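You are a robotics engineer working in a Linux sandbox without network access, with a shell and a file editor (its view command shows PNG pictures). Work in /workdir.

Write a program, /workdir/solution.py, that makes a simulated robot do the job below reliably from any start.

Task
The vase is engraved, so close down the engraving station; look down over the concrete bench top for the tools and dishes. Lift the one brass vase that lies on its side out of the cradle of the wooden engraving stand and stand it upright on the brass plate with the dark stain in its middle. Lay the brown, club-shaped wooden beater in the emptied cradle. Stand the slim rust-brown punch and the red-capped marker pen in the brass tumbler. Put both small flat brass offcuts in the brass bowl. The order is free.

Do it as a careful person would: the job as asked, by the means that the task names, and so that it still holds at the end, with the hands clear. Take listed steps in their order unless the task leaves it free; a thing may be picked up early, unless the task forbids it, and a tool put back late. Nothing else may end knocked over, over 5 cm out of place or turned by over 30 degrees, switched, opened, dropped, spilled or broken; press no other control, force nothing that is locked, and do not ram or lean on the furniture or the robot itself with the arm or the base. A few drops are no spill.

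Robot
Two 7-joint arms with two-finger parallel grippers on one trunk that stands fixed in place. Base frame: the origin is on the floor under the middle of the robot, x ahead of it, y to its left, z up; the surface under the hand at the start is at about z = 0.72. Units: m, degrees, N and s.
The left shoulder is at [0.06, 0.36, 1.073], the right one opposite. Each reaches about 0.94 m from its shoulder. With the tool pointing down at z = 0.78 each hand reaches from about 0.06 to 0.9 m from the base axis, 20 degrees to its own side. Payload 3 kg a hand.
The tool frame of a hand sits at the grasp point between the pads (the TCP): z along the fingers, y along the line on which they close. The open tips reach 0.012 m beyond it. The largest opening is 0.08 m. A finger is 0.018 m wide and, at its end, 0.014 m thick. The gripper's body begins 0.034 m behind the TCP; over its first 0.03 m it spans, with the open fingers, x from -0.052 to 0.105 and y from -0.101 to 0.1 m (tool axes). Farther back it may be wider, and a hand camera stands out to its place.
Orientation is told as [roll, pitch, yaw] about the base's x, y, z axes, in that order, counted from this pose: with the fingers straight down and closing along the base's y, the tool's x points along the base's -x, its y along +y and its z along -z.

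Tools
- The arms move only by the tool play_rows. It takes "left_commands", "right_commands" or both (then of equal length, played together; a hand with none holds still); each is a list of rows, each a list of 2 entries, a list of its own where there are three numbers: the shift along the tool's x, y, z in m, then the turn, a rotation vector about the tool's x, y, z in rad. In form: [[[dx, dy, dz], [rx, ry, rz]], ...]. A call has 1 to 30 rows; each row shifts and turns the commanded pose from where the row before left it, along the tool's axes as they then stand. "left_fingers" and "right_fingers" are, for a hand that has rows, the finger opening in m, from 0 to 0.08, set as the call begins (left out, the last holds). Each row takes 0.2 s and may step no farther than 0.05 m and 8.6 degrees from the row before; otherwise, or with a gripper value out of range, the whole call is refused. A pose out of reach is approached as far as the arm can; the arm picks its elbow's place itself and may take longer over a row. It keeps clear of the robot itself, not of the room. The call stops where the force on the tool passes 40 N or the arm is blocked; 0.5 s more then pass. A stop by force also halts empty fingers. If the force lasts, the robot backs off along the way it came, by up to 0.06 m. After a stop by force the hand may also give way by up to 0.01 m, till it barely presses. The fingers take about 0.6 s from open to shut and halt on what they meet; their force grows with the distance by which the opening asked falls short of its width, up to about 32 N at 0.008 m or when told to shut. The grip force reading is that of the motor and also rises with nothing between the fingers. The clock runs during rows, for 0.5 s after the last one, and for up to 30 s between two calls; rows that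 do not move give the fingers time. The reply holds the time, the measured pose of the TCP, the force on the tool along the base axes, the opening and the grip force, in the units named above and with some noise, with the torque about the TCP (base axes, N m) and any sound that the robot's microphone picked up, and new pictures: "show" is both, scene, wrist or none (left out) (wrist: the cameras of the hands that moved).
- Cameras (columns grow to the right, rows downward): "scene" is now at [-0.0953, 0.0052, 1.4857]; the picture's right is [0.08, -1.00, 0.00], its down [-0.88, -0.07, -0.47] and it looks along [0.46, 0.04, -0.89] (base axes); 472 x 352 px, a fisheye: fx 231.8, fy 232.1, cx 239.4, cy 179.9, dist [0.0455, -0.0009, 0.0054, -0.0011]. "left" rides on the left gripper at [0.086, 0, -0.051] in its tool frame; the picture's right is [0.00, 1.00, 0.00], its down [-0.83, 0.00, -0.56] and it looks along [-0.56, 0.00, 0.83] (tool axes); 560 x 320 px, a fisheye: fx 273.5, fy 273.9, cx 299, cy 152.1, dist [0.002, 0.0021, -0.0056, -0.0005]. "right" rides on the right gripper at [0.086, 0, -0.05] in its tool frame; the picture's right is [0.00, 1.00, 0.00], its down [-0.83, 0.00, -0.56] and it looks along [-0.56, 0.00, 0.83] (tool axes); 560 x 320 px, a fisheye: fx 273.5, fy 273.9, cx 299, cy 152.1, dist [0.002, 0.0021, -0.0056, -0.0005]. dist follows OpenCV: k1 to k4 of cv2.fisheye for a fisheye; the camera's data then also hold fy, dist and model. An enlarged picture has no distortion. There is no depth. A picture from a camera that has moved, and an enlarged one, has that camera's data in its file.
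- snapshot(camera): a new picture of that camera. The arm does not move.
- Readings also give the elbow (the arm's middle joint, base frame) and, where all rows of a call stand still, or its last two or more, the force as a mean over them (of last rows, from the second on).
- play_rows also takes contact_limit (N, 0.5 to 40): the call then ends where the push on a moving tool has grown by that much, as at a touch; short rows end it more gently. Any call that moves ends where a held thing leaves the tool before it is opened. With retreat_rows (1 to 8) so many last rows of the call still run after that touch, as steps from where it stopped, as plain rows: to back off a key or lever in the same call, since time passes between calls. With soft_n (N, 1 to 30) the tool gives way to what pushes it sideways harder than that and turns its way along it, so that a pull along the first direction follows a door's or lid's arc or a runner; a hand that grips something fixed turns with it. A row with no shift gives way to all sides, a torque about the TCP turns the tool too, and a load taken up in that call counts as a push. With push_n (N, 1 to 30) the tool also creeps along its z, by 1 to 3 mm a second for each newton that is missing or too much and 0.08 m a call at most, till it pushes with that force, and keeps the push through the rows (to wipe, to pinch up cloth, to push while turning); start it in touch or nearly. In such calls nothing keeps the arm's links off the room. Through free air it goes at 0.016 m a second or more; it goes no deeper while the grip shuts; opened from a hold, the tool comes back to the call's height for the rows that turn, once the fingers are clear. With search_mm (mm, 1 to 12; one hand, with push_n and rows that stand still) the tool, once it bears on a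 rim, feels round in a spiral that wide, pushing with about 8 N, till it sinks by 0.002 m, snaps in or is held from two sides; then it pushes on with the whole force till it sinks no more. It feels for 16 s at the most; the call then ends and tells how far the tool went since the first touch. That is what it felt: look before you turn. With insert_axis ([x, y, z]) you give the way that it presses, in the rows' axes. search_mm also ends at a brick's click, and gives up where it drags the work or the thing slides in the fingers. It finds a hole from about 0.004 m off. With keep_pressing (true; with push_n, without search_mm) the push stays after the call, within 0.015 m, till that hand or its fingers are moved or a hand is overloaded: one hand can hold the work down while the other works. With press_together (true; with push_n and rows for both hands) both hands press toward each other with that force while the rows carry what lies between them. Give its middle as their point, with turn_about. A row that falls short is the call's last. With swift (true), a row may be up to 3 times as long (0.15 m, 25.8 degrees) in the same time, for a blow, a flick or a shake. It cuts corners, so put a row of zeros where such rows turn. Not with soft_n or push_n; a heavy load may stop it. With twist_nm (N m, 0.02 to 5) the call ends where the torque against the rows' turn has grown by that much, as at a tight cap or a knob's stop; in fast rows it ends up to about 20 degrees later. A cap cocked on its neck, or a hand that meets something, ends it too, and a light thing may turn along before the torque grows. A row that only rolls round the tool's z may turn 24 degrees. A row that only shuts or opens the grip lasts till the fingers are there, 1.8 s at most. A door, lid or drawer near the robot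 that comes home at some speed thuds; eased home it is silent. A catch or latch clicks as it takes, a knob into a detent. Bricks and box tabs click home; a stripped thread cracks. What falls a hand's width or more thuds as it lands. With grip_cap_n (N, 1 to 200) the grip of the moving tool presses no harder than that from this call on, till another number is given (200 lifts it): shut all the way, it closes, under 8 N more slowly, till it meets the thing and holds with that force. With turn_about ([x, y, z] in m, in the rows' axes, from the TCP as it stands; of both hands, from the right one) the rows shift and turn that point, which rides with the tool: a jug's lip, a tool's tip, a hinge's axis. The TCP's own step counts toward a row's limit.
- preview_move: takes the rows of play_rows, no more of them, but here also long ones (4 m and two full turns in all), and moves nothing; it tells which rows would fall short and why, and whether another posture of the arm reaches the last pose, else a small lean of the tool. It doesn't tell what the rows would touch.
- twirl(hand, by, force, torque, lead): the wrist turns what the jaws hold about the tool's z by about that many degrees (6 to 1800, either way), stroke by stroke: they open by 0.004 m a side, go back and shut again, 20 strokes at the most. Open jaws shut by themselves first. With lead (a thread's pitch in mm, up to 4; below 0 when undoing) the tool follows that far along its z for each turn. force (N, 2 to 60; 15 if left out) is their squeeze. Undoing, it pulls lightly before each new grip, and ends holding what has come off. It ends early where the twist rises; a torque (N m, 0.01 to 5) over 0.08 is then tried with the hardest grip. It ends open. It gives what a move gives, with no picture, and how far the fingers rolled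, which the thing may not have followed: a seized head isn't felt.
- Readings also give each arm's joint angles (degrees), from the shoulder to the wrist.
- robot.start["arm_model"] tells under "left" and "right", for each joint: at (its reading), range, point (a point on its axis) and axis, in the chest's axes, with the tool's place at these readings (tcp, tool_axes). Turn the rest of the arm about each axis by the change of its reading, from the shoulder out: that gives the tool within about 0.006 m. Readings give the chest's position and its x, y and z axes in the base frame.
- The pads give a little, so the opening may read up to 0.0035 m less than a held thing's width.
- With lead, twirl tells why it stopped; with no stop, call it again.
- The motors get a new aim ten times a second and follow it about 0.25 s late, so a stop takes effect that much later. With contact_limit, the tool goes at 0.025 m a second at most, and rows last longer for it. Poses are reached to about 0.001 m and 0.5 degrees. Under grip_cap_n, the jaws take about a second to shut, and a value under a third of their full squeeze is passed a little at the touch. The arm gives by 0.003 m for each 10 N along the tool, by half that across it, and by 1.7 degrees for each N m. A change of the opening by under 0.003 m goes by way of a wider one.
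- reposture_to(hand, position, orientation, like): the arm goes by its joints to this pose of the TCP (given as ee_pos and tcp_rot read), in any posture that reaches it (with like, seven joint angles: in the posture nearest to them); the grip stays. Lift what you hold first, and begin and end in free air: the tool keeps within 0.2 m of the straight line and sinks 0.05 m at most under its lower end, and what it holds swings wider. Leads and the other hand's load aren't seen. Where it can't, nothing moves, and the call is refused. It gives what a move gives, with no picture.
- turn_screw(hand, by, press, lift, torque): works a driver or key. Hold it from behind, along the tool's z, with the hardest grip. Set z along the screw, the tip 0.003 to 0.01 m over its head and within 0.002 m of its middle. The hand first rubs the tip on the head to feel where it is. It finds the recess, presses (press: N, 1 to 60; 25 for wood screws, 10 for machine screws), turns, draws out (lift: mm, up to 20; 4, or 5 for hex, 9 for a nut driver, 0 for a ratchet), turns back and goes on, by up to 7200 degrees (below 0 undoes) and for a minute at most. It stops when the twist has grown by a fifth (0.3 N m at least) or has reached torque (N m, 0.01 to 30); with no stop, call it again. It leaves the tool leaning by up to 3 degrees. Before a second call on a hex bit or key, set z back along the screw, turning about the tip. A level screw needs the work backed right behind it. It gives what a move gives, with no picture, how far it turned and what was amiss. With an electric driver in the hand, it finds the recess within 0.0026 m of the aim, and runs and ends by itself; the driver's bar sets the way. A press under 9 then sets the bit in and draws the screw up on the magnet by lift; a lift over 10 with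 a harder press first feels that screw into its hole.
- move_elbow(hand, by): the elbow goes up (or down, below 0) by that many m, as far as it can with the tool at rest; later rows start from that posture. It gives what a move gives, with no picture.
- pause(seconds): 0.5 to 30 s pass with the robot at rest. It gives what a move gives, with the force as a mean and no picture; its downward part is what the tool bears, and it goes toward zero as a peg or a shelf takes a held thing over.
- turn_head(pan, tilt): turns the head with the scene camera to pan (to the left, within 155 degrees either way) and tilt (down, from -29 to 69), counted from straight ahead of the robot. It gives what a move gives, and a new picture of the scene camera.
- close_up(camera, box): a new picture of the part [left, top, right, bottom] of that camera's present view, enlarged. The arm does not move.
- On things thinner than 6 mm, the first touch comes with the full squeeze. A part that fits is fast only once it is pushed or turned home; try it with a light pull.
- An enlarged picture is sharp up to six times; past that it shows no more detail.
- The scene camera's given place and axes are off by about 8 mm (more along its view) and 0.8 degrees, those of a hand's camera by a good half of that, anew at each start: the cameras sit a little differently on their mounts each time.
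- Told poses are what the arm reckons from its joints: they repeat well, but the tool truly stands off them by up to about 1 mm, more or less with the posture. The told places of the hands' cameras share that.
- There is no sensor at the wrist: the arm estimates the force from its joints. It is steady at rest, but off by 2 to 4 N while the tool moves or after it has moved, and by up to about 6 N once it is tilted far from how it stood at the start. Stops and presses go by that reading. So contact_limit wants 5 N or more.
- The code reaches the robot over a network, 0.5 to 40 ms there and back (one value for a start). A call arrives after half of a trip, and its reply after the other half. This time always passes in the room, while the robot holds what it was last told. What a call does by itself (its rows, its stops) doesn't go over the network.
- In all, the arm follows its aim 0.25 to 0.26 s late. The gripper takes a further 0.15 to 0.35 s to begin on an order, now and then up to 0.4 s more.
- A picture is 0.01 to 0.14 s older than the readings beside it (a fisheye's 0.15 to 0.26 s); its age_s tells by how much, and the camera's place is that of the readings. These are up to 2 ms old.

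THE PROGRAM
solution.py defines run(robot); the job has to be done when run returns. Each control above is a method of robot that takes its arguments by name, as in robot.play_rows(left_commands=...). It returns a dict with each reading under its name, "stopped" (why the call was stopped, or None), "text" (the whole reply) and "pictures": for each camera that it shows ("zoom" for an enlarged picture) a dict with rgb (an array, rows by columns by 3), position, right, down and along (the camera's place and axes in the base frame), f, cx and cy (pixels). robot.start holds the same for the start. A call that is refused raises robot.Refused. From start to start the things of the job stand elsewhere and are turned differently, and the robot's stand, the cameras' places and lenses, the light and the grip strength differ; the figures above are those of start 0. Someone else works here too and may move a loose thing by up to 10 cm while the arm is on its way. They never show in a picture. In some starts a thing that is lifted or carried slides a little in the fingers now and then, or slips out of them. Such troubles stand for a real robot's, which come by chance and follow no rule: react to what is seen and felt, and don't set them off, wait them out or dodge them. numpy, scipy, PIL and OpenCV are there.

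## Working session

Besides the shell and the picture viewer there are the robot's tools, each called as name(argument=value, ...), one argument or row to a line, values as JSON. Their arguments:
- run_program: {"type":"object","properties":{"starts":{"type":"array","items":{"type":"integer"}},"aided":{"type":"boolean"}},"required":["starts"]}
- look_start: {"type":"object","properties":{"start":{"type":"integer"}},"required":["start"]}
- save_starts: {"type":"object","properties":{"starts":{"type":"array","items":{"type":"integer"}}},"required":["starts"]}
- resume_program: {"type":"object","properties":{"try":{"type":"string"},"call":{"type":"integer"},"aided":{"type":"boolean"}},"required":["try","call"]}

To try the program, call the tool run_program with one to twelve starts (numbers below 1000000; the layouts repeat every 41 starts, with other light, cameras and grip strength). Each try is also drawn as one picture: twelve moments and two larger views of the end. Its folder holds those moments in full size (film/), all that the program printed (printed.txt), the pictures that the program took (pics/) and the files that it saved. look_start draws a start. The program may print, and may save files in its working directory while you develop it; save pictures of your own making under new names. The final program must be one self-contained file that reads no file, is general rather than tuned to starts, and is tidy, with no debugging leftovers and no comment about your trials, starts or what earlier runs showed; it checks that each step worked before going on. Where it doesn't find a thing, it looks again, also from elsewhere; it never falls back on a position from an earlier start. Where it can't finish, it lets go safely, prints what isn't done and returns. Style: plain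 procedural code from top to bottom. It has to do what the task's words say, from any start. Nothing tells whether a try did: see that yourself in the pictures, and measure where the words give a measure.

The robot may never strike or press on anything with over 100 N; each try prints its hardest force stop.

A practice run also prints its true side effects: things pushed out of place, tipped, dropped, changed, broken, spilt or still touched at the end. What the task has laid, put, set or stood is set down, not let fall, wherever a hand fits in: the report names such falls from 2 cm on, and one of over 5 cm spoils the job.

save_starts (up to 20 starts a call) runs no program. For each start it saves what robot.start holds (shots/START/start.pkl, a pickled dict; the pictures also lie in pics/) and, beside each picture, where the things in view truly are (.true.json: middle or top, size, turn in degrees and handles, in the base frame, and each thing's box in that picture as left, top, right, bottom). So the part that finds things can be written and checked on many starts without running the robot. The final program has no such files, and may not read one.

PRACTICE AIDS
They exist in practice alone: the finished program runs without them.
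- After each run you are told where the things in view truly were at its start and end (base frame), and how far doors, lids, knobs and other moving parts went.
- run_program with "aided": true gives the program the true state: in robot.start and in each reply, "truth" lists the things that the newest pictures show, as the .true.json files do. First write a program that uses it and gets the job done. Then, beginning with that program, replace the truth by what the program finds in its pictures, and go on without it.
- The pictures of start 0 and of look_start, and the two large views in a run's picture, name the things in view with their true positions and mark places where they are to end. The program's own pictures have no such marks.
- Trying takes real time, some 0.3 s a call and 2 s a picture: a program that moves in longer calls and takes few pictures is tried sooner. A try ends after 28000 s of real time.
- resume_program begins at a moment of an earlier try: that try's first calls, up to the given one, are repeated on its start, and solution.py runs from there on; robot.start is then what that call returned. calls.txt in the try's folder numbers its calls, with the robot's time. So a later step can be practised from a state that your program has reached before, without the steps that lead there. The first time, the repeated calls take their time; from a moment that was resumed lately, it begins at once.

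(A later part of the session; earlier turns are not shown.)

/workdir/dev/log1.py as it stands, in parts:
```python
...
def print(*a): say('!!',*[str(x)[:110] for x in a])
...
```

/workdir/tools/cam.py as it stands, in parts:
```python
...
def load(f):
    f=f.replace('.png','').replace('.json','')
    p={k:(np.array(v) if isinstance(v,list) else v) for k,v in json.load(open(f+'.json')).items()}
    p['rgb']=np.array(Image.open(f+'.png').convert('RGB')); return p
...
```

run_program(
  starts=[200,201,202,203,204,205,206,207],
)

```text
start 200: the program ran to its end; ended at 1109 s after 553 calls; force stops 0; side effects: none; picture: runs/018_start200/film.png
truly, at the start (base frame, m): unfinished brass vase middle [0.777, 0.11, 1.067], turned -77.0 degrees; tarnished brass plate middle [0.47, -0.12, 0.73], turned -90.0 degrees; wooden beater middle [0.469, 0.327, 0.736], turned -172.0 degrees; stand cradle top [0.777, 0.11, 1.03], turned -77.0 degrees; marker pen middle [0.233, 0.056, 0.729], turned -81.0 degrees; brass tumbler middle [0.434, 0.144, 0.768], turned 148.0 degrees; engraving stand middle [0.782, 0.107, 0.889], turned -90.0 degrees; engraving punch middle [0.291, 0.057, 0.724], turned -91.0 degrees; brass offcut middle [0.291, -0.092, 0.724], turned 63.0 degrees; brass bowl middle [0.292, -0.333, 0.745], turned -26.0 degrees; brass offcut middle [0.424, -0.438, 0.724], turned -79.0 degrees; rail nut middle [0.734, 0.03, 1.019], turned to 0.0 degrees (shut 0.0, open 1440.0)
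truly, at the end (base frame, m): unfinished brass vase middle [0.471, -0.12, 0.875], turned -111.0 degrees; tarnished brass plate middle [0.47, -0.12, 0.73], turned -90.0 degrees; wooden beater middle [0.762, 0.106, 1.063], turned 13.0 degrees; stand cradle top [0.777, 0.11, 1.03], turned -77.0 degrees; marker pen middle [0.424, 0.129, 0.791], turned -93.0 degrees; brass tumbler middle [0.433, 0.142, 0.768], turned 148.0 degrees; engraving stand middle [0.782, 0.107, 0.889], turned -90.0 degrees; brass offcut middle [0.292, -0.33, 0.74], turned 11.0 degrees; brass bowl middle [0.292, -0.333, 0.745], turned -26.0 degrees; brass offcut middle [0.29, -0.333, 0.732], turned -8.0 degrees; finished brass vase middle [0.437, 0.631, 0.878], turned -65.0 degrees
truly, parts that move: rail nut turns from 0 (shut) to 1440 (open) degrees: 0 at the start, 0 to 0 on the way, 0 at the end; washer slides from 0 (shut) to 6 (open) mm: -0 at the start, -0 to -0 on the way, -0 at the end; rail nut turns from 0 (shut) to 1440 (open) degrees: 0 at the start, 0 to 0 on the way, 0 at the end; rail nut turns from 0 (shut) to 1440 (open) degrees: 0 at the start, 0 to 0 on the way, 0 at the end; rail nut turns from 0 (shut) to 1440 (open) degrees: 0 at the start, 0 to 0 on the way, 0 at the end; rail nut turns from 0 (shut) to 1440 (open) degrees: 0 at the start, 0 to 0 on the way, 0 at the end; rail nut turns from 0 (shut) to 1440 (open) degrees: 0 at the start, 0 to 0 on the way, 0 at the end
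stopped (left hand): the held thing left the tool; the commanded pose is now the measured one
the pen slipped out of the fingers
the pen was laid aside
the vase is not in the fingers
the vase is not in the fingers
the vase is not in the fingers
the vase is not in the fingers

start 201: the program ran to its end; ended at 447 s after 245 calls; force stops 0; side effects: none; picture: runs/018_start201/film.png
truly, at the start (base frame, m): unfinished brass vase middle [0.777, 0.26, 1.067], turned -77.0 degrees; tarnished brass plate middle [0.545, -0.072, 0.73], turned 96.0 degrees; wooden beater middle [0.503, 0.465, 0.736], turned -6.0 degrees; stand cradle top [0.777, 0.26, 1.03], turned -77.0 degrees; marker pen middle [0.224, 0.246, 0.729], turned -104.0 degrees; brass tumbler middle [0.383, 0.123, 0.768], turned 150.0 degrees; engraving stand middle [0.782, 0.257, 0.889], turned -90.0 degrees; engraving punch middle [0.291, 0.207, 0.724], turned -91.0 degrees; brass offcut middle [0.4, -0.116, 0.724], turned 47.0 degrees; brass bowl middle [0.27, -0.13, 0.745], turned 174.0 degrees; brass offcut middle [0.251, -0.236, 0.724], turned 65.0 degrees; rail nut middle [0.734, 0.18, 1.019], turned to 0.0 degrees (shut 0.0, open 1440.0)
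truly, at the end (base frame, m): unfinished brass vase middle [0.546, -0.075, 0.875], turned 175.0 degrees; tarnished brass plate middle [0.545, -0.072, 0.73], turned 96.0 degrees; wooden beater middle [0.784, 0.261, 1.059], turned 13.0 degrees; stand cradle top [0.777, 0.26, 1.03], turned -77.0 degrees; marker pen middle [0.387, 0.136, 0.789], turned 100.0 degrees; brass tumbler middle [0.383, 0.123, 0.768], turned 148.0 degrees; engraving stand middle [0.782, 0.257, 0.889], turned -90.0 degrees; brass offcut middle [0.269, -0.125, 0.74], turned 106.0 degrees; brass bowl middle [0.27, -0.13, 0.745], turned 174.0 degrees
truly, parts that move: rail nut turns from 0 (shut) to 1440 (open) degrees: 0 at the start, 0 to 0 on the way, 0 at the end; washer slides from 0 (shut) to 6 (open) mm: -0 at the start, -0 to -0 on the way, 0 at the end; rail nut turns from 0 (shut) to 1440 (open) degrees: 0 at the start, 0 to 0 on the way, 0 at the end; rail nut turns from 0 (shut) to 1440 (open) degrees: 0 at the start, 0 to 0 on the way, 0 at the end; rail nut turns from 0 (shut) to 1440 (open) degrees: 0 at the start, 0 to 0 on the way, 0 at the end

start 202: the program ran to its end; ended at 453 s after 244 calls; force stops 0; side effects: none; picture: runs/018_start202/film.png
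truly, at the start (base frame, m): unfinished brass vase middle [0.777, 0.11, 1.067], turned -77.0 degrees; tarnished brass plate middle [0.47, -0.12, 0.73], turned -90.0 degrees; wooden beater middle [0.458, 0.291, 0.736], turned -179.0 degrees; stand cradle top [0.777, 0.11, 1.03], turned -77.0 degrees; marker pen middle [0.231, 0.186, 0.729], turned -105.0 degrees; brass tumbler middle [0.357, 0.192, 0.768], turned 117.0 degrees; engraving stand middle [0.782, 0.107, 0.889], turned -90.0 degrees; engraving punch middle [0.291, 0.057, 0.724], turned -91.0 degrees; brass offcut middle [0.242, -0.065, 0.724], turned 47.0 degrees; brass bowl middle [0.255, -0.271, 0.745], turned -140.0 degrees; brass offcut middle [0.295, -0.42, 0.724], turned 104.0 degrees; rail nut middle [0.734, 0.03, 1.019], turned to 0.0 degrees (shut 0.0, open 1440.0)
truly, at the end (base frame, m): unfinished brass vase middle [0.47, -0.117, 0.875], turned -102.0 degrees; tarnished brass plate middle [0.47, -0.12, 0.73], turned -90.0 degrees; wooden beater middle [0.761, 0.106, 1.064], turned -167.0 degrees; stand cradle top [0.777, 0.11, 1.03], turned -77.0 degrees; marker pen middle [0.362, 0.179, 0.791], turned 16.0 degrees; brass tumbler middle [0.357, 0.192, 0.768], turned 117.0 degrees; engraving stand middle [0.782, 0.107, 0.889], turned -90.0 degrees; brass offcut middle [0.258, -0.272, 0.738], turned -22.0 degrees; brass bowl middle [0.255, -0.271, 0.745], turned -140.0 degrees; brass offcut middle [0.253, -0.271, 0.731], turned 176.0 degrees; finished brass vase middle [0.437, 0.631, 0.878], turned -65.0 degrees
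truly, parts that move: rail nut turns from 0 (shut) to 1440 (open) degrees: 0 at the start, 0 to 0 on the way, 0 at the end; washer slides from 0 (shut) to 6 (open) mm: -0 at the start, -0 to -0 on the way, -0 at the end; rail nut turns from 0 (shut) to 1440 (open) degrees: 0 at the start, 0 to 0 on the way, 0 at the end; rail nut turns from 0 (shut) to 1440 (open) degrees: 0 at the start, 0 to 0 on the way, 0 at the end

start 203: the program ran to its end; ended at 499 s after 279 calls; force stops 0; side effects: none; picture: runs/018_start203/film.png
truly, at the start (base frame, m): unfinished brass vase middle [0.777, 0.21, 1.067], turned -77.0 degrees; tarnished brass plate middle [0.508, -0.057, 0.73], turned -3.0 degrees; wooden beater middle [0.515, 0.415, 0.736], turned -163.0 degrees; stand cradle top [0.777, 0.21, 1.03], turned -77.0 degrees; marker pen middle [0.344, 0.241, 0.729], turned 84.0 degrees; brass tumbler middle [0.259, 0.28, 0.768], turned -23.0 degrees; engraving stand middle [0.782, 0.207, 0.889], turned -90.0 degrees; engraving punch middle [0.291, 0.157, 0.724], turned -91.0 degrees; brass offcut middle [0.317, -0.107, 0.724], turned 68.0 degrees; brass bowl middle [0.257, -0.244, 0.745], turned -116.0 degrees; brass offcut middle [0.384, -0.387, 0.724], turned 49.0 degrees; rail nut middle [0.734, 0.13, 1.019], turned to 0.0 degrees (shut 0.0, open 1440.0)
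truly, at the end (base frame, m): unfinished brass vase middle [0.507, -0.06, 0.875], turned 75.0 degrees; tarnished brass plate middle [0.508, -0.057, 0.73], turned -3.0 degrees; wooden beater middle [0.785, 0.212, 1.059], turned -167.0 degrees; stand cradle top [0.777, 0.21, 1.03], turned -77.0 degrees; marker pen middle [0.269, 0.274, 0.791], turned 121.0 degrees; brass tumbler middle [0.259, 0.28, 0.768], turned -23.0 degrees; engraving stand middle [0.782, 0.207, 0.889], turned -90.0 degrees; engraving punch middle [0.245, 0.292, 0.779], turned -38.0 degrees; brass offcut middle [0.258, -0.244, 0.74], turned 150.0 degrees; brass bowl middle [0.257, -0.244, 0.745], turned -116.0 degrees; brass offcut middle [0.259, -0.244, 0.733], turned -24.0 degrees; finished brass vase middle [0.437, 0.731, 0.878], turned -65.0 degrees
truly, parts that move: rail nut turns from 0 (shut) to 1440 (open) degrees: 0 at the start, 0 to 0 on the way, 0 at the end; washer slides from 0 (shut) to 6 (open) mm: -0 at the start, -0 to -0 on the way, -0 at the end; rail nut turns from 0 (shut) to 1440 (open) degrees: 0 at the start, 0 to 0 on the way, 0 at the end; rail nut turns from 0 (shut) to 1440 (open) degrees: 0 at the start, 0 to 0 on the way, 0 at the end; rail nut turns from 0 (shut) to 1440 (open) degrees: 0 at the start, 0 to 0 on the way, 0 at the end

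start 204: the program ran to its end; ended at 505 s after 264 calls; force stops 0; side effects: none; picture: runs/018_start204/film.png
truly, at the start (base frame, m): unfinished brass vase middle [0.777, 0.411, 1.067], turned -77.0 degrees; tarnished brass plate middle [0.474, 0.099, 0.73], turned 9.0 degrees; wooden beater middle [0.352, 0.551, 0.736], turned 175.0 degrees; stand cradle top [0.777, 0.41, 1.03], turned -77.0 degrees; marker pen middle [0.395, 0.32, 0.729], turned 156.0 degrees; brass tumbler middle [0.422, 0.443, 0.768], turned -43.0 degrees; engraving stand middle [0.782, 0.407, 0.889], turned -90.0 degrees; engraving punch middle [0.291, 0.358, 0.724], turned -91.0 degrees; brass offcut middle [0.221, 0.136, 0.724], turned -161.0 degrees; brass bowl middle [0.243, -0.114, 0.745], turned -169.0 degrees; brass offcut middle [0.345, -0.131, 0.724], turned 86.0 degrees
truly, at the end (base frame, m): unfinished brass vase middle [0.474, 0.1, 0.875], turned -58.0 degrees; tarnished brass plate middle [0.474, 0.099, 0.73], turned 9.0 degrees; wooden beater middle [0.788, 0.414, 1.058], turned -167.0 degrees; stand cradle top [0.777, 0.41, 1.03], turned -77.0 degrees; marker pen middle [0.417, 0.465, 0.792], turned -78.0 degrees; brass tumbler middle [0.422, 0.443, 0.768], turned -43.0 degrees; engraving stand middle [0.782, 0.407, 0.889], turned -90.0 degrees; brass offcut middle [0.242, -0.111, 0.738], turned -97.0 degrees; brass bowl middle [0.243, -0.114, 0.745], turned -169.0 degrees
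truly, parts that move: rail nut turns from 0 (shut) to 1440 (open) degrees: 0 at the start, 0 to 0 on the way, 0 at the end; rail nut turns from 0 (shut) to 1440 (open) degrees: 0 at the start, 0 to 0 on the way, 0 at the end; washer slides from 0 (shut) to 6 (open) mm: -0 at the start, -0 to -0 on the way, -0 at the end; rail nut turns from 0 (shut) to 1440 (open) degrees: 0 at the start, 0 to 0 on the way, 0 at the end

start 205: the program ran to its end; ended at 553 s after 286 calls; force stops 0; side effects: none; picture: runs/018_start205/film.png
truly, at the start (base frame, m): unfinished brass vase middle [0.827, 0.16, 1.067], turned -77.0 degrees; tarnished brass plate middle [0.475, -0.037, 0.73], turned 80.0 degrees; wooden beater middle [0.48, 0.34, 0.736], turned 0.0 degrees; stand cradle top [0.827, 0.16, 1.03], turned -77.0 degrees; marker pen middle [0.329, 0.256, 0.729], turned 152.0 degrees; brass tumbler middle [0.456, 0.202, 0.768], turned 91.0 degrees; engraving stand middle [0.832, 0.157, 0.889], turned -90.0 degrees; engraving punch middle [0.341, 0.107, 0.724], turned -91.0 degrees; brass offcut middle [0.329, -0.059, 0.724], turned 61.0 degrees; brass bowl middle [0.302, -0.323, 0.745], turned -10.0 degrees; brass offcut middle [0.477, -0.228, 0.724], turned 175.0 degrees; rail nut middle [0.784, 0.08, 1.019], turned to 0.0 degrees (shut 0.0, open 1440.0)
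truly, at the end (base frame, m): unfinished brass vase middle [0.471, -0.039, 0.875], turned 24.0 degrees; tarnished brass plate middle [0.475, -0.037, 0.73], turned 80.0 degrees; wooden beater middle [0.827, 0.159, 1.06], turned -167.0 degrees; stand cradle top [0.827, 0.16, 1.03], turned -77.0 degrees; marker pen middle [0.458, 0.18, 0.792], turned -106.0 degrees; brass tumbler middle [0.456, 0.202, 0.768], turned 91.0 degrees; engraving stand middle [0.832, 0.157, 0.889], turned -90.0 degrees; brass offcut middle [0.3, -0.323, 0.74], turned 45.0 degrees; brass bowl middle [0.302, -0.323, 0.745], turned -10.0 degrees; brass offcut middle [0.303, -0.322, 0.733], turned -163.0 degrees; finished brass vase middle [0.487, 0.681, 0.878], turned -65.0 degrees
truly, parts that move: rail nut turns from 0 (shut) to 1440 (open) degrees: 0 at the start, 0 to 0 on the way, 0 at the end; washer slides from 0 (shut) to 6 (open) mm: -0 at the start, -0 to -0 on the way, -0 at the end; rail nut turns from 0 (shut) to 1440 (open) degrees: 0 at the start, 0 to 0 on the way, 0 at the end; rail nut turns from 0 (shut) to 1440 (open) degrees: 0 at the start, 0 to 0 on the way, 0 at the end

start 206: the program ran to its end; ended at 494 s after 273 calls; force stops 0; side effects: none; picture: runs/018_start206/film.png
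truly, at the start (base frame, m): unfinished brass vase middle [0.827, 0.261, 1.067], turned -77.0 degrees; tarnished brass plate middle [0.566, -0.034, 0.73], turned -15.0 degrees; wooden beater middle [0.538, 0.457, 0.736], turned 161.0 degrees; stand cradle top [0.827, 0.26, 1.03], turned -77.0 degrees; marker pen middle [0.281, 0.222, 0.729], turned -76.0 degrees; brass tumbler middle [0.45, 0.314, 0.768], turned 121.0 degrees; engraving stand middle [0.832, 0.257, 0.889], turned -90.0 degrees; engraving punch middle [0.341, 0.208, 0.724], turned -91.0 degrees; brass offcut middle [0.346, -0.034, 0.724], turned 170.0 degrees; brass bowl middle [0.301, -0.172, 0.745], turned 68.0 degrees; brass offcut middle [0.449, -0.331, 0.724], turned -79.0 degrees; rail nut middle [0.784, 0.18, 1.019], turned to 0.0 degrees (shut 0.0, open 1440.0)
truly, at the end (base frame, m): unfinished brass vase middle [0.567, -0.035, 0.875], turned -179.0 degrees; tarnished brass plate middle [0.566, -0.034, 0.73], turned -15.0 degrees; wooden beater middle [0.825, 0.258, 1.061], turned -167.0 degrees; stand cradle top [0.827, 0.26, 1.03], turned -77.0 degrees; marker pen middle [0.447, 0.335, 0.792], turned 96.0 degrees; brass tumbler middle [0.45, 0.314, 0.768], turned 121.0 degrees; engraving stand middle [0.832, 0.257, 0.889], turned -90.0 degrees; brass offcut middle [0.305, -0.169, 0.739], turned 52.0 degrees; brass bowl middle [0.301, -0.172, 0.745], turned 68.0 degrees
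truly, parts that move: rail nut turns from 0 (shut) to 1440 (open) degrees: 0 at the start, 0 to 0 on the way, 0 at the end; washer slides from 0 (shut) to 6 (open) mm: -0 at the start, -0 to -0 on the way, -0 at the end; rail nut turns from 0 (shut) to 1440 (open) degrees: 0 at the start, 0 to 0 on the way, 0 at the end; rail nut turns from 0 (shut) to 1440 (open) degrees: 0 at the start, 0 to 0 on the way, 0 at the end

start 207: the program ran to its end; ended at 483 s after 272 calls; force stops 0; side effects: none; picture: runs/018_start207/film.png
truly, at the start (base frame, m): unfinished brass vase middle [0.777, 0.11, 1.067], turned -77.0 degrees; tarnished brass plate middle [0.546, -0.15, 0.73], turned -95.0 degrees; wooden beater middle [0.43, 0.29, 0.736], turned 0.0 degrees; stand cradle top [0.777, 0.11, 1.03], turned -77.0 degrees; marker pen middle [0.268, 0.191, 0.729], turned -48.0 degrees; brass tumbler middle [0.463, 0.062, 0.768], turned -146.0 degrees; engraving stand middle [0.782, 0.107, 0.889], turned -90.0 degrees; engraving punch middle [0.291, 0.057, 0.724], turned -91.0 degrees; brass offcut middle [0.306, -0.181, 0.724], turned -69.0 degrees; brass bowl middle [0.305, -0.346, 0.745], turned -157.0 degrees; brass offcut middle [0.361, -0.481, 0.724], turned 81.0 degrees; rail nut middle [0.734, 0.03, 1.019], turned to 0.0 degrees (shut 0.0, open 1440.0)
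truly, at the end (base frame, m): unfinished brass vase middle [0.545, -0.15, 0.875], turned -121.0 degrees; tarnished brass plate middle [0.546, -0.15, 0.73], turned -95.0 degrees; wooden beater middle [0.769, 0.108, 1.062], turned 13.0 degrees; stand cradle top [0.777, 0.11, 1.03], turned -77.0 degrees; marker pen middle [0.442, 0.072, 0.795], turned 146.0 degrees; brass tumbler middle [0.463, 0.062, 0.768], turned -146.0 degrees; engraving stand middle [0.782, 0.107, 0.889], turned -90.0 degrees; brass offcut middle [0.303, -0.351, 0.738], turned -120.0 degrees; brass bowl middle [0.305, -0.346, 0.745], turned -157.0 degrees; brass offcut middle [0.306, -0.344, 0.731], turned -112.0 degrees; finished brass vase middle [0.437, 0.631, 0.878], turned -65.0 degrees
truly, parts that move: rail nut turns from 0 (shut) to 1440 (open) degrees: 0 at the start, 0 to 0 on the way, 0 at the end; washer slides from 0 (shut) to 6 (open) mm: -0 at the start, -0 to -0 on the way, -0 at the end; rail nut turns from 0 (shut) to 1440 (open) degrees: 0 at the start, 0 to 0 on the way, 0 at the end; rail nut turns from 0 (shut) to 1440 (open) degrees: 0 at the start, 0 to 0 on the way, 0 at the end
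```

```bash
cd /workdir; ls runs/018_start200 runs/018_start200/film; ls runs/018_start200/pics | wc -l; head -c 1200 runs/018_start200/calls.txt; cat tools/calls.py
```

```text
runs/018_start200:
calls.txt
film
film.png
pics
printed.txt
solution.py

runs/018_start200/film:
00_0s.png
01_57s.png
02_92s.png
03_146s.png
04_209s.png
05_307s.png
06_438s.png
07_597s.png
08_791s.png
09_904s.png
10_1031s.png
11_1109s.png
402
1 1.0 s pause
2 1.0 s snapshot
3 1.1 s snapshot
4 3.2 s play_rows
5 3.2 s close_up
6 3.2 s close_up
7 6.9 s play_rows
8 6.9 s close_up
9 7.0 s close_up
10 8.2 s turn_head
11 8.2 s close_up
12 9.2 s pause
13 9.2 s close_up
14 40.4 s play_rows
15 43.4 s reposture_to
16 44.8 s reposture_to
17 45.8 s pause
18 45.8 s close_up
19 45.8 s close_up
20 45.9 s snapshot
21 47.7 s play_rows
22 51.8 s play_rows
23 53.5 s play_rows
24 55.6 s play_rows
25 56.9 s play_rows
26 58.6 s play_rows
27 62.1 s reposture_to
28 63.0 s reposture_to
29 63.9 s reposture_to
30 64.8 s reposture_to
31 65.8 s pause
32 65.8 s close_up
33 65.8 s close_up
34 65.8 s snapshot
35 67.7 s play_rows
36 70.5 s play_rows
37 73.0 s play_rows
38 74.0 s pause
39 74.0 s close_up
40 74.0 s close_up
41 74.1 s snapshot
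42 75.9 s play_rows
43 78.0 s play_rows
44 79.0 s pause
45 79.0 s close_up
46 79.0 s close_up
47 79.0 s snapshot
48 83.2 s reposture_to
49 85.6 s reposture_to
50 87.3 s play_rows
51 88.7 s reposture_to
52 90.0 s reposture_to
53 92.0 s reposture_to
54 93.4 s reposture_to
55 94.4 s pause
56 94.4 s close_up
57 94.4 s snapshot
58 94.4 s close_up
59 101.0 s play_rows
60 105.3 s play_rows
61 107.0 s play_rows
62 109.1 s plaimport pickle,sys,numpy as np
st,L=pickle.load(open(sys.argv[1]+'/log.pkl','rb')); t0,t1=float(sys.argv[2]),float(sys.argv[3]); t=0; hand='left'
for i,e in enumerate(L):
    if e[0]=='mark':
        if t0<=t<=t1 and e[1][0]!='end': print(i,'--',e[1][:2])
        continue
    a,r=e[1],e[2]; t=r.get('t',t)
    hand=a.get('hand') or ('left' if 'left_commands' in a else 'right' if 'right_commands' in a else hand)
    if not t0<=t<=t1: continue
    if 'camera' in a:
        for n in sys.argv[4:]:
            if n in e[3]: print(i,'   ',a['camera'],n,e[3][n]['centre'],e[3][n]['yaw'],e[3][n]['tilt'])
        continue
    if 'seconds' in a: continue
    k='hop' if 'like' in a else 'rows%d'%len(a.get(hand+'_commands',[]))
    print(i,'%.1f'%t,hand[0],k,np.round(r[hand+'_ee_pos'],3).tolist(),np.round(r[hand+'_tcp_rot']).astype(int).tolist(),'F',np.round(r[hand+'_force']).astype(int).tolist(),'w',r[hand+'_width'],r[hand+'_grip_force'],(r['stopped'] or '')[8:60])
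```

View /workdir/runs/018_start200/film.png

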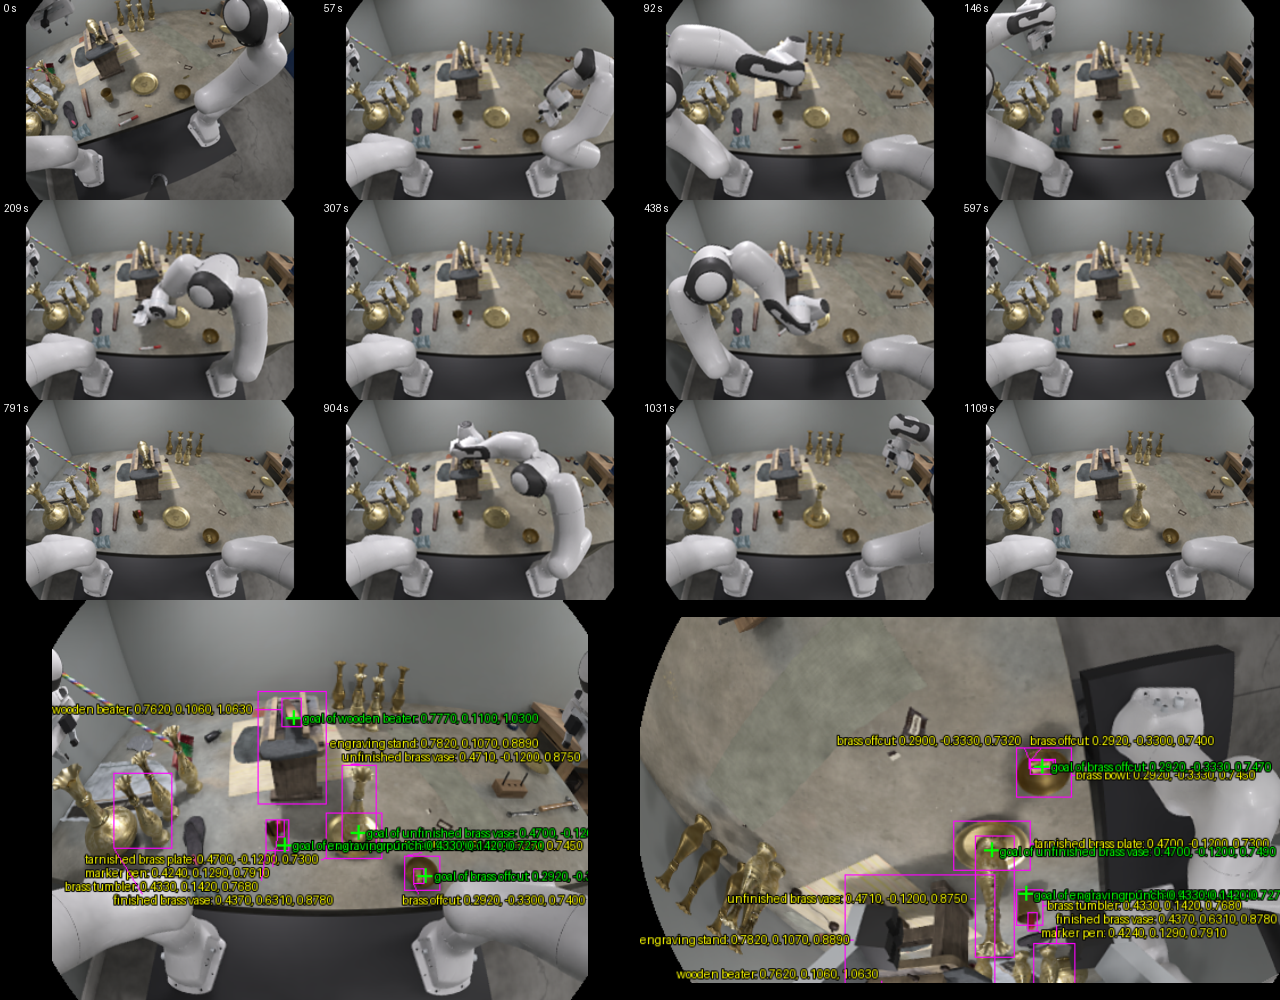

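```bash
cd /workdir && awk '$2>640 && $2<960' runs/018_start200/calls.txt | awk '{printf "%s:%d%s ", $1,$2,substr($4,1,3)}'; echo; ls runs/018_start200/pics | grep png | awk 'NR>110' | tr '\n' ' '
```

```text
317:641rep 318:642rep 319:644rep 320:645pau 321:645clo 322:645sna 323:645clo 324:648rep 325:650rep 326:652rep 327:653rep 328:654pau 329:654clo 330:654sna 331:654clo 332:657pla 333:662pla 334:665pla 335:666pau 336:666clo 337:666sna 338:666clo 339:668pla 340:670pla 341:671pau 342:671clo 343:671sna 344:671clo 345:681rep 346:682rep 347:684rep 348:685rep 349:686pla 350:688rep 351:690rep 352:691rep 353:692pau 354:692clo 355:692clo 356:692sna 357:694pla 358:698pla 359:700pla 360:702pla 361:704pla 362:707pla 363:709rep 364:711rep 365:712rep 366:713pau 367:713clo 368:713clo 369:718pla 370:718clo 371:718clo 372:721pla 373:721clo 374:721clo 375:722tur 376:722clo 377:723pau 378:723clo 379:754pla 380:756rep 381:758rep 382:759rep 383:760pau 384:760clo 385:760clo 386:760sna 387:763pla 388:767pla 389:768pla 390:770pla 391:772pla 392:776pla 393:778rep 394:780rep 395:781rep 396:782pau 397:782clo 398:782clo 399:786pla 400:786clo 401:786clo 402:789pla 403:789clo 404:789clo 405:790tur 406:790clo 407:791pau 408:791clo 409:822pla 410:824rep 411:826rep 412:827rep 413:828pau 414:828clo 415:828clo 416:828sna 417:831pla 418:834pla 419:836pla 420:838pla 421:840pla 422:844pla 423:846rep 424:848rep 425:848rep 426:849pau 427:849clo 428:849clo 429:853pla 430:853clo 431:853clo 432:857pla 433:857clo 434:857clo 435:858tur 436:858clo 437:859pau 438:859clo 439:890pla 440:892rep 441:894rep 442:896rep 443:897pau 444:897clo 445:897clo 446:897sna 447:900pla 448:904pla 449:906pla 450:908pla 451:909pla 452:913pla 453:915rep 454:917rep 455:918rep 456:919pau 457:919clo 458:919clo 459:924pla 460:924clo 461:924clo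 462:928pla 463:928clo 464:928clo 465:929tur 466:929clo 467:930pau 468:930clo 
355_zoom.png 361_zoom.png 362_left.png 363_zoom.png 369_zoom.png 370_left.png 371_zoom.png 377_zoom.png 378_left.png 379_zoom.png 383_zoom.png 384_left.png 385_zoom.png 395_zoom.png 396_zoom.png 397_right.png 409_zoom.png 410_zoom.png 412_zoom.png 413_zoom.png 415_zoom.png 416_zoom.png 417_scene.png 418_zoom.png 420_zoom.png 426_zoom.png 427_zoom.png 428_right.png 440_zoom.png 441_zoom.png 443_zoom.png 444_zoom.png 446_zoom.png 447_zoom.png 448_scene.png 449_zoom.png 451_zoom.png 457_zoom.png 458_zoom.png 459_right.png 471_zoom.png 472_zoom.png 474_zoom.png 475_zoom.png 477_zoom.png 478_zoom.png 479_scene.png 480_zoom.png 482_zoom.png 488_zoom.png 489_zoom.png 490_right.png 502_zoom.png 503_zoom.png 505_zoom.png 506_zoom.png 508_zoom.png 509_zoom.png 510_scene.png 511_zoom.png 513_zoom.png 519_zoom.png 520_zoom.png 521_right.png 534_zoom.png 535_zoom.png 536_right.png 541_zoom.png 542_zoom.png 543_right.png 547_zoom.png 548_zoom.png 549_right.png 559_zoom.png 560_left.png 561_zoom.png 574_zoom.png 575_left.png 576_zoom.png 584_zoom.png 585_left.png 586_zoom.png 590_zoom.png 591_zoom.png 593_zoom.png 594_zoom.png 596_zoom.png 597_zoom.png 598_scene.png 599_zoom.png 601_zoom.png 
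```

```bash
cd /workdir && cat tools/up.py; cd runs/018_start200/pics && python - <<'E'
from PIL import Image
import numpy as np
fs=['395_zoom','396_zoom','397_right','426_zoom','427_zoom','428_right','519_zoom','520_zoom','521_right']
ims=[Image.open(f+'.png').convert('RGB') for f in fs]
ims=[i.resize((int(i.width*330/i.height),330)) for i in ims]
W=max(sum(i.width for i in ims[k:k+3]) for k in (0,3,6))
o=Image.new('RGB',(W,990))
for r in range(3):
    x=0
    for i in ims[3*r:3*r+3]: o.paste(i,(x,330*r)); x+=i.width
o.save('/tmp/a.png')
E
cat 397_right.json | head -c 700
```

```text
import sys
from PIL import Image
# up.py out scale cols files...
out=sys.argv[1]; sc=float(sys.argv[2]); cols=int(sys.argv[3]); ims=[Image.open(f).convert('RGB') for f in sys.argv[4:]]
ims=[i.resize((int(i.width*sc),int(i.height*sc)),Image.LANCZOS) for i in ims]
w=max(i.width for i in ims); h=max(i.height for i in ims); rows=(len(ims)+cols-1)//cols
M=Image.new('RGB',(w*cols,h*rows))
for k,i in enumerate(ims): M.paste(i,((k%cols)*w,(k//cols)*h))
M.save(out)
{"position": [0.7909, 0.1165, 1.2297], "right": [0.2411, -0.9705, 0.0004], "down": [-0.9586, -0.2381, 0.1564], "along": [-0.1517, -0.0382, -0.9877], "f": 273.5, "cx": 299.0, "cy": 152.1, "fy": 273.9, "dist": [0.002, 0.0021, -0.0056, -0.0005], "model": "fisheye", "age_s": 0.196}
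```

View /tmp/a.png

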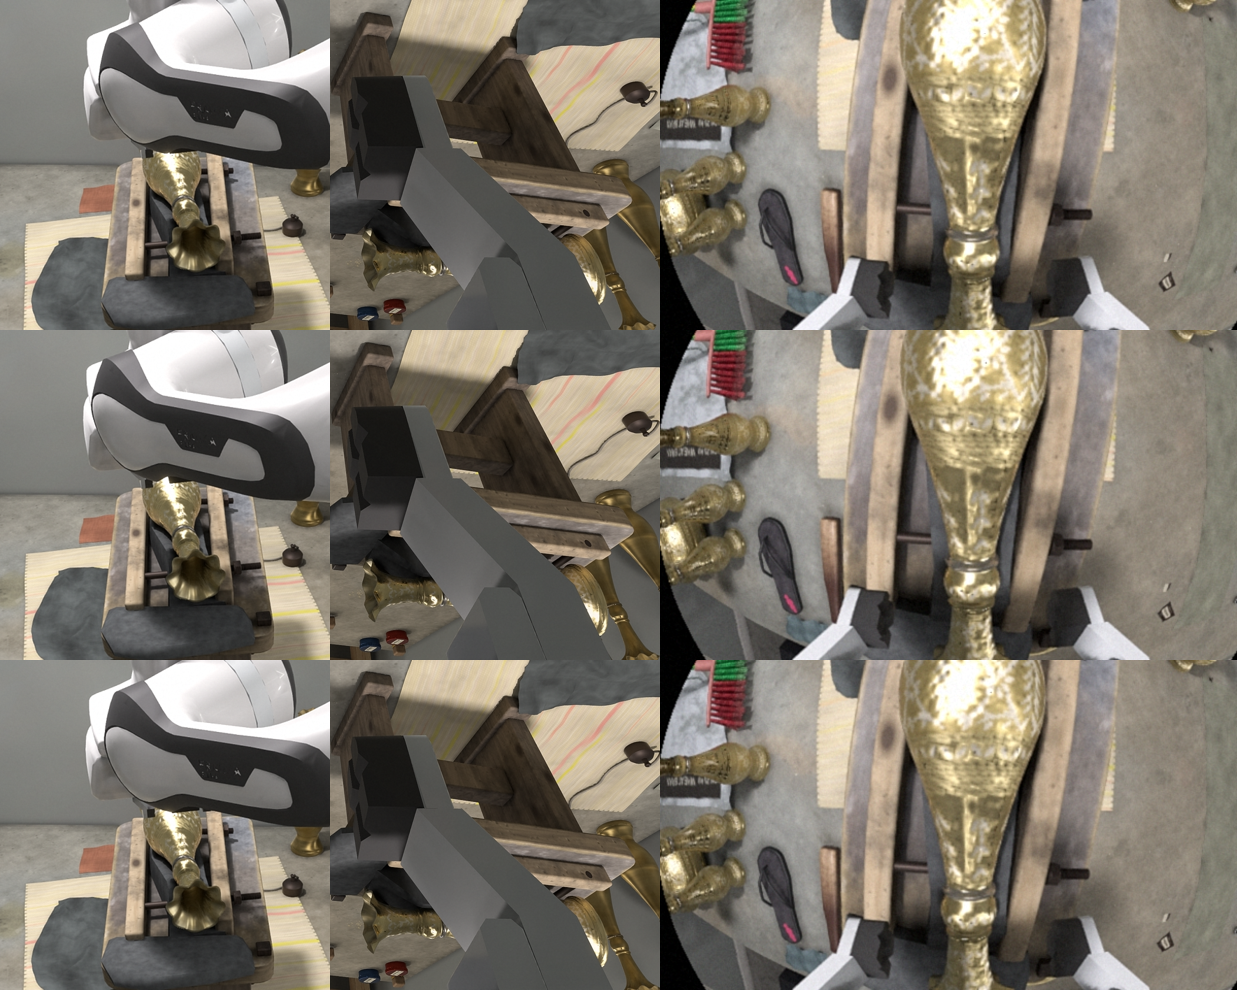

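```bash
cd /workdir && cat > solution.py <<'E'
def run(robot):
    s=robot.start
    print(s['text'][:900])
    for i in range(3):
        r=robot.pause(seconds=0.5); print(r['right_width'], r['right_grip_force'], r['right_force'])
    robot.snapshot(camera='right'); r=robot.snapshot(camera='scene')
    print([t for t in r['truth'] if 'unfin' in t['name']])
E
```

```text
(no output)
```

resume_program(
  try="018_start200",
  call=360,
  aided=true,
)

```text
start 200: the program ran to its end; ended at 705 s after 5 calls; force stops 0; side effects: stand is still touched; picture: runs/019_start200/film.png
truly, at the start (base frame, m): unfinished brass vase middle [0.777, 0.11, 1.067], turned -77.0 degrees; tarnished brass plate middle [0.47, -0.12, 0.73], turned -90.0 degrees; wooden beater middle [0.469, 0.327, 0.736], turned -172.0 degrees; stand cradle top [0.777, 0.11, 1.03], turned -77.0 degrees; marker pen middle [0.233, 0.056, 0.729], turned -81.0 degrees; brass tumbler middle [0.434, 0.144, 0.768], turned 148.0 degrees; engraving stand middle [0.782, 0.107, 0.889], turned -90.0 degrees; engraving punch middle [0.291, 0.057, 0.724], turned -91.0 degrees; brass offcut middle [0.291, -0.092, 0.724], turned 63.0 degrees; brass bowl middle [0.292, -0.333, 0.745], turned -26.0 degrees; brass offcut middle [0.424, -0.438, 0.724], turned -79.0 degrees; rail nut middle [0.734, 0.03, 1.019], turned to 0.0 degrees (shut 0.0, open 1440.0)
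truly, at the end (base frame, m): unfinished brass vase middle [0.777, 0.111, 1.067], turned -77.0 degrees; tarnished brass plate middle [0.47, -0.12, 0.73], turned -90.0 degrees; wooden beater middle [0.469, 0.327, 0.736], turned -172.0 degrees; stand cradle top [0.777, 0.11, 1.03], turned -77.0 degrees; marker pen middle [0.424, 0.129, 0.791], turned -92.0 degrees; brass tumbler middle [0.433, 0.142, 0.768], turned 148.0 degrees; engraving stand middle [0.782, 0.107, 0.889], turned -90.0 degrees; engraving punch middle [0.437, 0.161, 0.78], turned -107.0 degrees; brass offcut middle [0.292, -0.33, 0.74], turned 11.0 degrees; brass bowl middle [0.292, -0.333, 0.745], turned -26.0 degrees; brass offcut middle [0.29, -0.333, 0.732], turned -8.0 degrees; rail nut middle [0.734, 0.03, 1.019], turned to 0.0 degrees (shut 0.0, open 1440.0); rail nut middle [0.924, 0.054, 1.02], turned to 0.0 degrees (shut 0.0, open 1440.0); finished brass vase middle [0.437, 0.631, 0.878], turned -65.0 degrees
truly, parts that move: rail nut turns from 0 (shut) to 1440 (open) degrees: 0 at the start, 0 to 0 on the way, 0 at the end; rail nut turns from 0 (shut) to 1440 (open) degrees: 0 at the start, 0 to 0 on the way, 0 at the end; rail nut turns from 0 (shut) to 1440 (open) degrees: 0 at the start, 0 to 0 on the way, 0 at the end
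t: 702.2
left_ee_pos: [0.3274, 0.6189, 1.2492]
left_tcp_rot: [0.0, -3.2, -71.8]
left_force: [0.2, 1.3, 1.3]
left_mean force: [0.16, 1.0, 1.43]
left_wrist_torque: [-0.28, -0.02, -0.05]
left_width: 0.0291
left_grip_force: 0.1
left_joint angles: [1.5, -40.1, -31.9, 122.5, -16.7, 93.2, -96.6]
left_elbow: [-0.089, 0.408, 1.36]
right_ee_pos: [0.7379, 0.1004, 1.0645]
right_tcp_rot: [-0.8, 25.5, -167.0]
right_force: [-0.1, -3.8, 1.4]
right_mean force: [-1.23, -3.47, 1.12]
right_wrist_torque: [0.19, 0.18, 0.2]
right_width: 0.0552
right_grip_force: 21.4
right_joint angles: [29.8, 40.1, 8.5, 68.8, -18.9, 48.6, -148.2]
right_elbow: [0.2851, -0.217, 1.262]
right joints allow a turn about the tool's z of: [290.0, -70.0]
chest position: [-0.0001, -0.0001, 1.0729]
chest axes: [[1.0, 0.0, 0.0], [0.0, 1.0, 0.0001], [0.0, -0.0001, 1.0]]
head pan, tilt: [0.1, 47.9]
0.0552 22.1 [-0.1, -4.0, 1.5]
0.0552 22.1 [-0.3, -3.7, 1.4]
0.0552 22.1 [0.1, -3.8, 1.5]
[{'name': 'unfinished brass vase', 'centre': [0.777, 0.111, 1.067], 'size': [0.082, 0.082, 0.302], 'yaw': -77.0, 'tilt': 91, 'foot_top_z': [1.012, 1.121]}]
```

```bash
cd /workdir && cat src/*.py > solution.py && cat > tools/grips.py <<'E'
"""grips.py name runs...: TCP against the truth at each closing on a thing"""
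import pickle,sys,glob,numpy as np
from scipy.spatial.transform import Rotation as Ro
name=sys.argv[1]
for f in sorted(sum((glob.glob(f'/workdir/runs/{p}*/log.pkl') for p in sys.argv[2:]),[])):
    st,L=pickle.load(open(f,'rb')); T=None; cur=None; out=None
    for e in L:
        if e[0]=='mark':
            if e[1][0]=='around': cur=e[1][1]
            if e[1][0]=='goal' and e[1][1]==name and out: print(out,'hold',np.round(e[1][3],3)); out=None
            continue
        a,r=e[1],e[2]
        for h in('left','right'):
            if a.get(h+'_fingers')==0 and len(a[h+'_commands'])==6 and cur==name and T:
                p=np.array(r[h+'_ee_pos']); c=np.array(T['centre']); az=np.radians(T['yaw']+(90 if name=='vase' else 0))
                u=np.array([np.cos(az),np.sin(az),0]); v=np.array([-u[1],u[0],0])
                if out: print(out)
                out='%s %s s%.1f y%.1f dz%.1f w%.4f g%.0f F%s'%(f.split('/')[-2],h[0],(p-c)@u*1e3,(p-c)@v*1e3,(p-c)[2]*1e3,r[h+'_width'],r[h+'_grip_force'],np.round(r[h+'_force']).astype(int))
        if name in e[3]: T=e[3][name]
    if out: print(out)
E
python tools/grips.py vase 014 015 016 017 | cut -c1-90
```

```text
014_start1 l s-40.6 y-0.2 dz1.4 w0.0342 g27 F[-1 -1  6] hold [4.10e-02 2.40e-02 6.15e+01]
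014_start12 l s-42.7 y-0.5 dz1.2 w0.0330 g27 F[2 0 3] hold [4.10e-02 2.40e-02 6.15e+01]
014_start19 l s-39.5 y0.1 dz1.9 w0.0350 g26 F[0 1 4] hold [4.10e-02 2.40e-02 6.15e+01]
014_start27 l s-44.2 y0.3 dz1.5 w0.0320 g45 F[-3  0  2] hold [4.10e-02 2.40e-02 6.15e+01]
014_start3 r s-42.3 y-0.1 dz2.0 w0.0337 g24 F[0 3 4] hold [4.10e-02 2.40e-02 6.15e+01]
014_start7 r s-43.2 y-1.1 dz3.3 w0.0337 g35 F[-1 -2  5] hold [4.10e-02 2.40e-02 6.15e+01]
015_start127 l s-41.2 y-0.8 dz1.7 w0.0340 g31 F[ 1 -1  3] hold [4.10e-02 2.40e-02 6.15e+01
015_start128 r s-40.0 y-1.1 dz2.1 w0.0342 g38 F[1 0 6] hold [4.10e-02 2.40e-02 6.15e+01]
015_start129 l s-42.5 y-0.6 dz2.2 w0.0333 g28 F[-1  2  1] hold [4.10e-02 2.40e-02 6.15e+01
015_start131 l s-41.0 y-2.2 dz2.1 w0.0331 g40 F[-3 -1  3] hold [4.10e-02 2.40e-02 6.15e+01
015_start133 l s-40.3 y-0.8 dz1.4 w0.0348 g42 F[-1 -1 -1] hold [4.10e-02 2.40e-02 6.15e+01
015_start134 l s-41.3 y-0.7 dz1.0 w0.0331 g36 F[2 0 4] hold [4.10e-02 2.40e-02 6.15e+01]
015_start143 r s-45.0 y0.3 dz1.3 w0.0317 g27 F[ 1 -4  2] hold [4.10e-02 2.40e-02 6.15e+01]
015_start146 l s-48.0 y-1.3 dz3.4 w0.0314 g29 F[1 1 1] hold [4.10e-02 2.40e-02 6.15e+01]
015_start156 l s-43.8 y-0.5 dz1.9 w0.0325 g21 F[-1 -2  0] hold [4.10e-02 2.40e-02 6.15e+01
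015_start163 l s-39.8 y-0.0 dz1.3 w0.0347 g26 F[-1  0  6] hold [4.10e-02 2.40e-02 6.15e+01
016_start132 l s-42.6 y-0.2 dz1.8 w0.0330 g42 F[-1  2  5]
016_start137 l s-39.7 y-0.2 dz1.1 w0.0349 g31 F[-1  2  1]
016_start138 l s-39.4 y-1.4 dz0.8 w0.0340 g32 F[0 1 2]
016_start139 l s-40.7 y-1.0 dz1.4 w0.0342 g40 F[ 1 -2  6]
016_start139 r s44.4 y-0.5 dz1.2 w0.0322 g41 F[-1  1  0] hold [4.10e-02 2.40e-02 6.15e+01]
016_start140 l s-41.3 y-1.9 dz0.9 w0.0340 g43 F[-1 -2  0]
016_start141 l s-41.3 y-1.2 dz2.1 w0.0338 g34 F[-1  4  2]
016_start141 r s-41.6 y2.2 dz-1.2 w0.0336 g34 F[ 0 -1  2] hold [4.10e-02 2.40e-02 6.15e+01
016_start144 l s-41.5 y-1.5 dz1.3 w0.0339 g35 F[-1  4  4]
016_start144 r s38.0 y16.5 dz7.0 w0.0333 g35 F[-1 -1  0] hold [4.10e-02 2.40e-02 6.15e+01]
016_start147 r s-42.1 y-0.7 dz1.4 w0.0336 g22 F[-1  3  2]
017_start132 l s-40.7 y-1.0 dz1.7 w0.0342 g42 F[-3  2  5]
017_start132 r s-40.4 y-0.4 dz-4.2 w0.0335 g42 F[ 0 -2  1] hold [4.10e-02 2.40e-02 6.15e+0
017_start137 l s-41.7 y-0.4 dz1.4 w0.0339 g31 F[-2  0 -2]
017_start137 l s-39.8 y-2.7 dz-0.2 w0.0339 g31 F[ 0 -1  0] hold [4.10e-02 2.40e-02 6.15e+0
017_start138 l s-40.8 y-1.4 dz1.1 w0.0333 g32 F[-2  1  3]
017_start140 l s-41.1 y-1.0 dz1.0 w0.0340 g43 F[-1 -2  2]
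017_start140 r s-11.2 y5.2 dz37.7 w0.0000 g34 F[-1 -2  1]
017_start148 r s-41.5 y-2.5 dz2.2 w0.0337 g40 F[-2 -1  2]
017_start148 r s-41.2 y-0.4 dz1.8 w0.0337 g38 F[ 0 -1 -1] hold [4.10e-02 2.40e-02 6.15e+01
017_start149 l s-41.4 y-1.8 dz2.2 w0.0331 g39 F[1 0 4] hold [4.10e-02 2.40e-02 6.15e+01]
017_start150 l s-42.3 y-0.7 dz1.7 w0.0333 g35 F[0 2 6]
017_start151 l s-39.0 y0.6 dz1.0 w0.0348 g41 F[ 1 -2  4]
017_start151 r s-0.4 y-0.3 dz43.9 w0.0322 g41 F[-1  0  3] hold [4.10e-02 2.40e-02 6.15e+01
```

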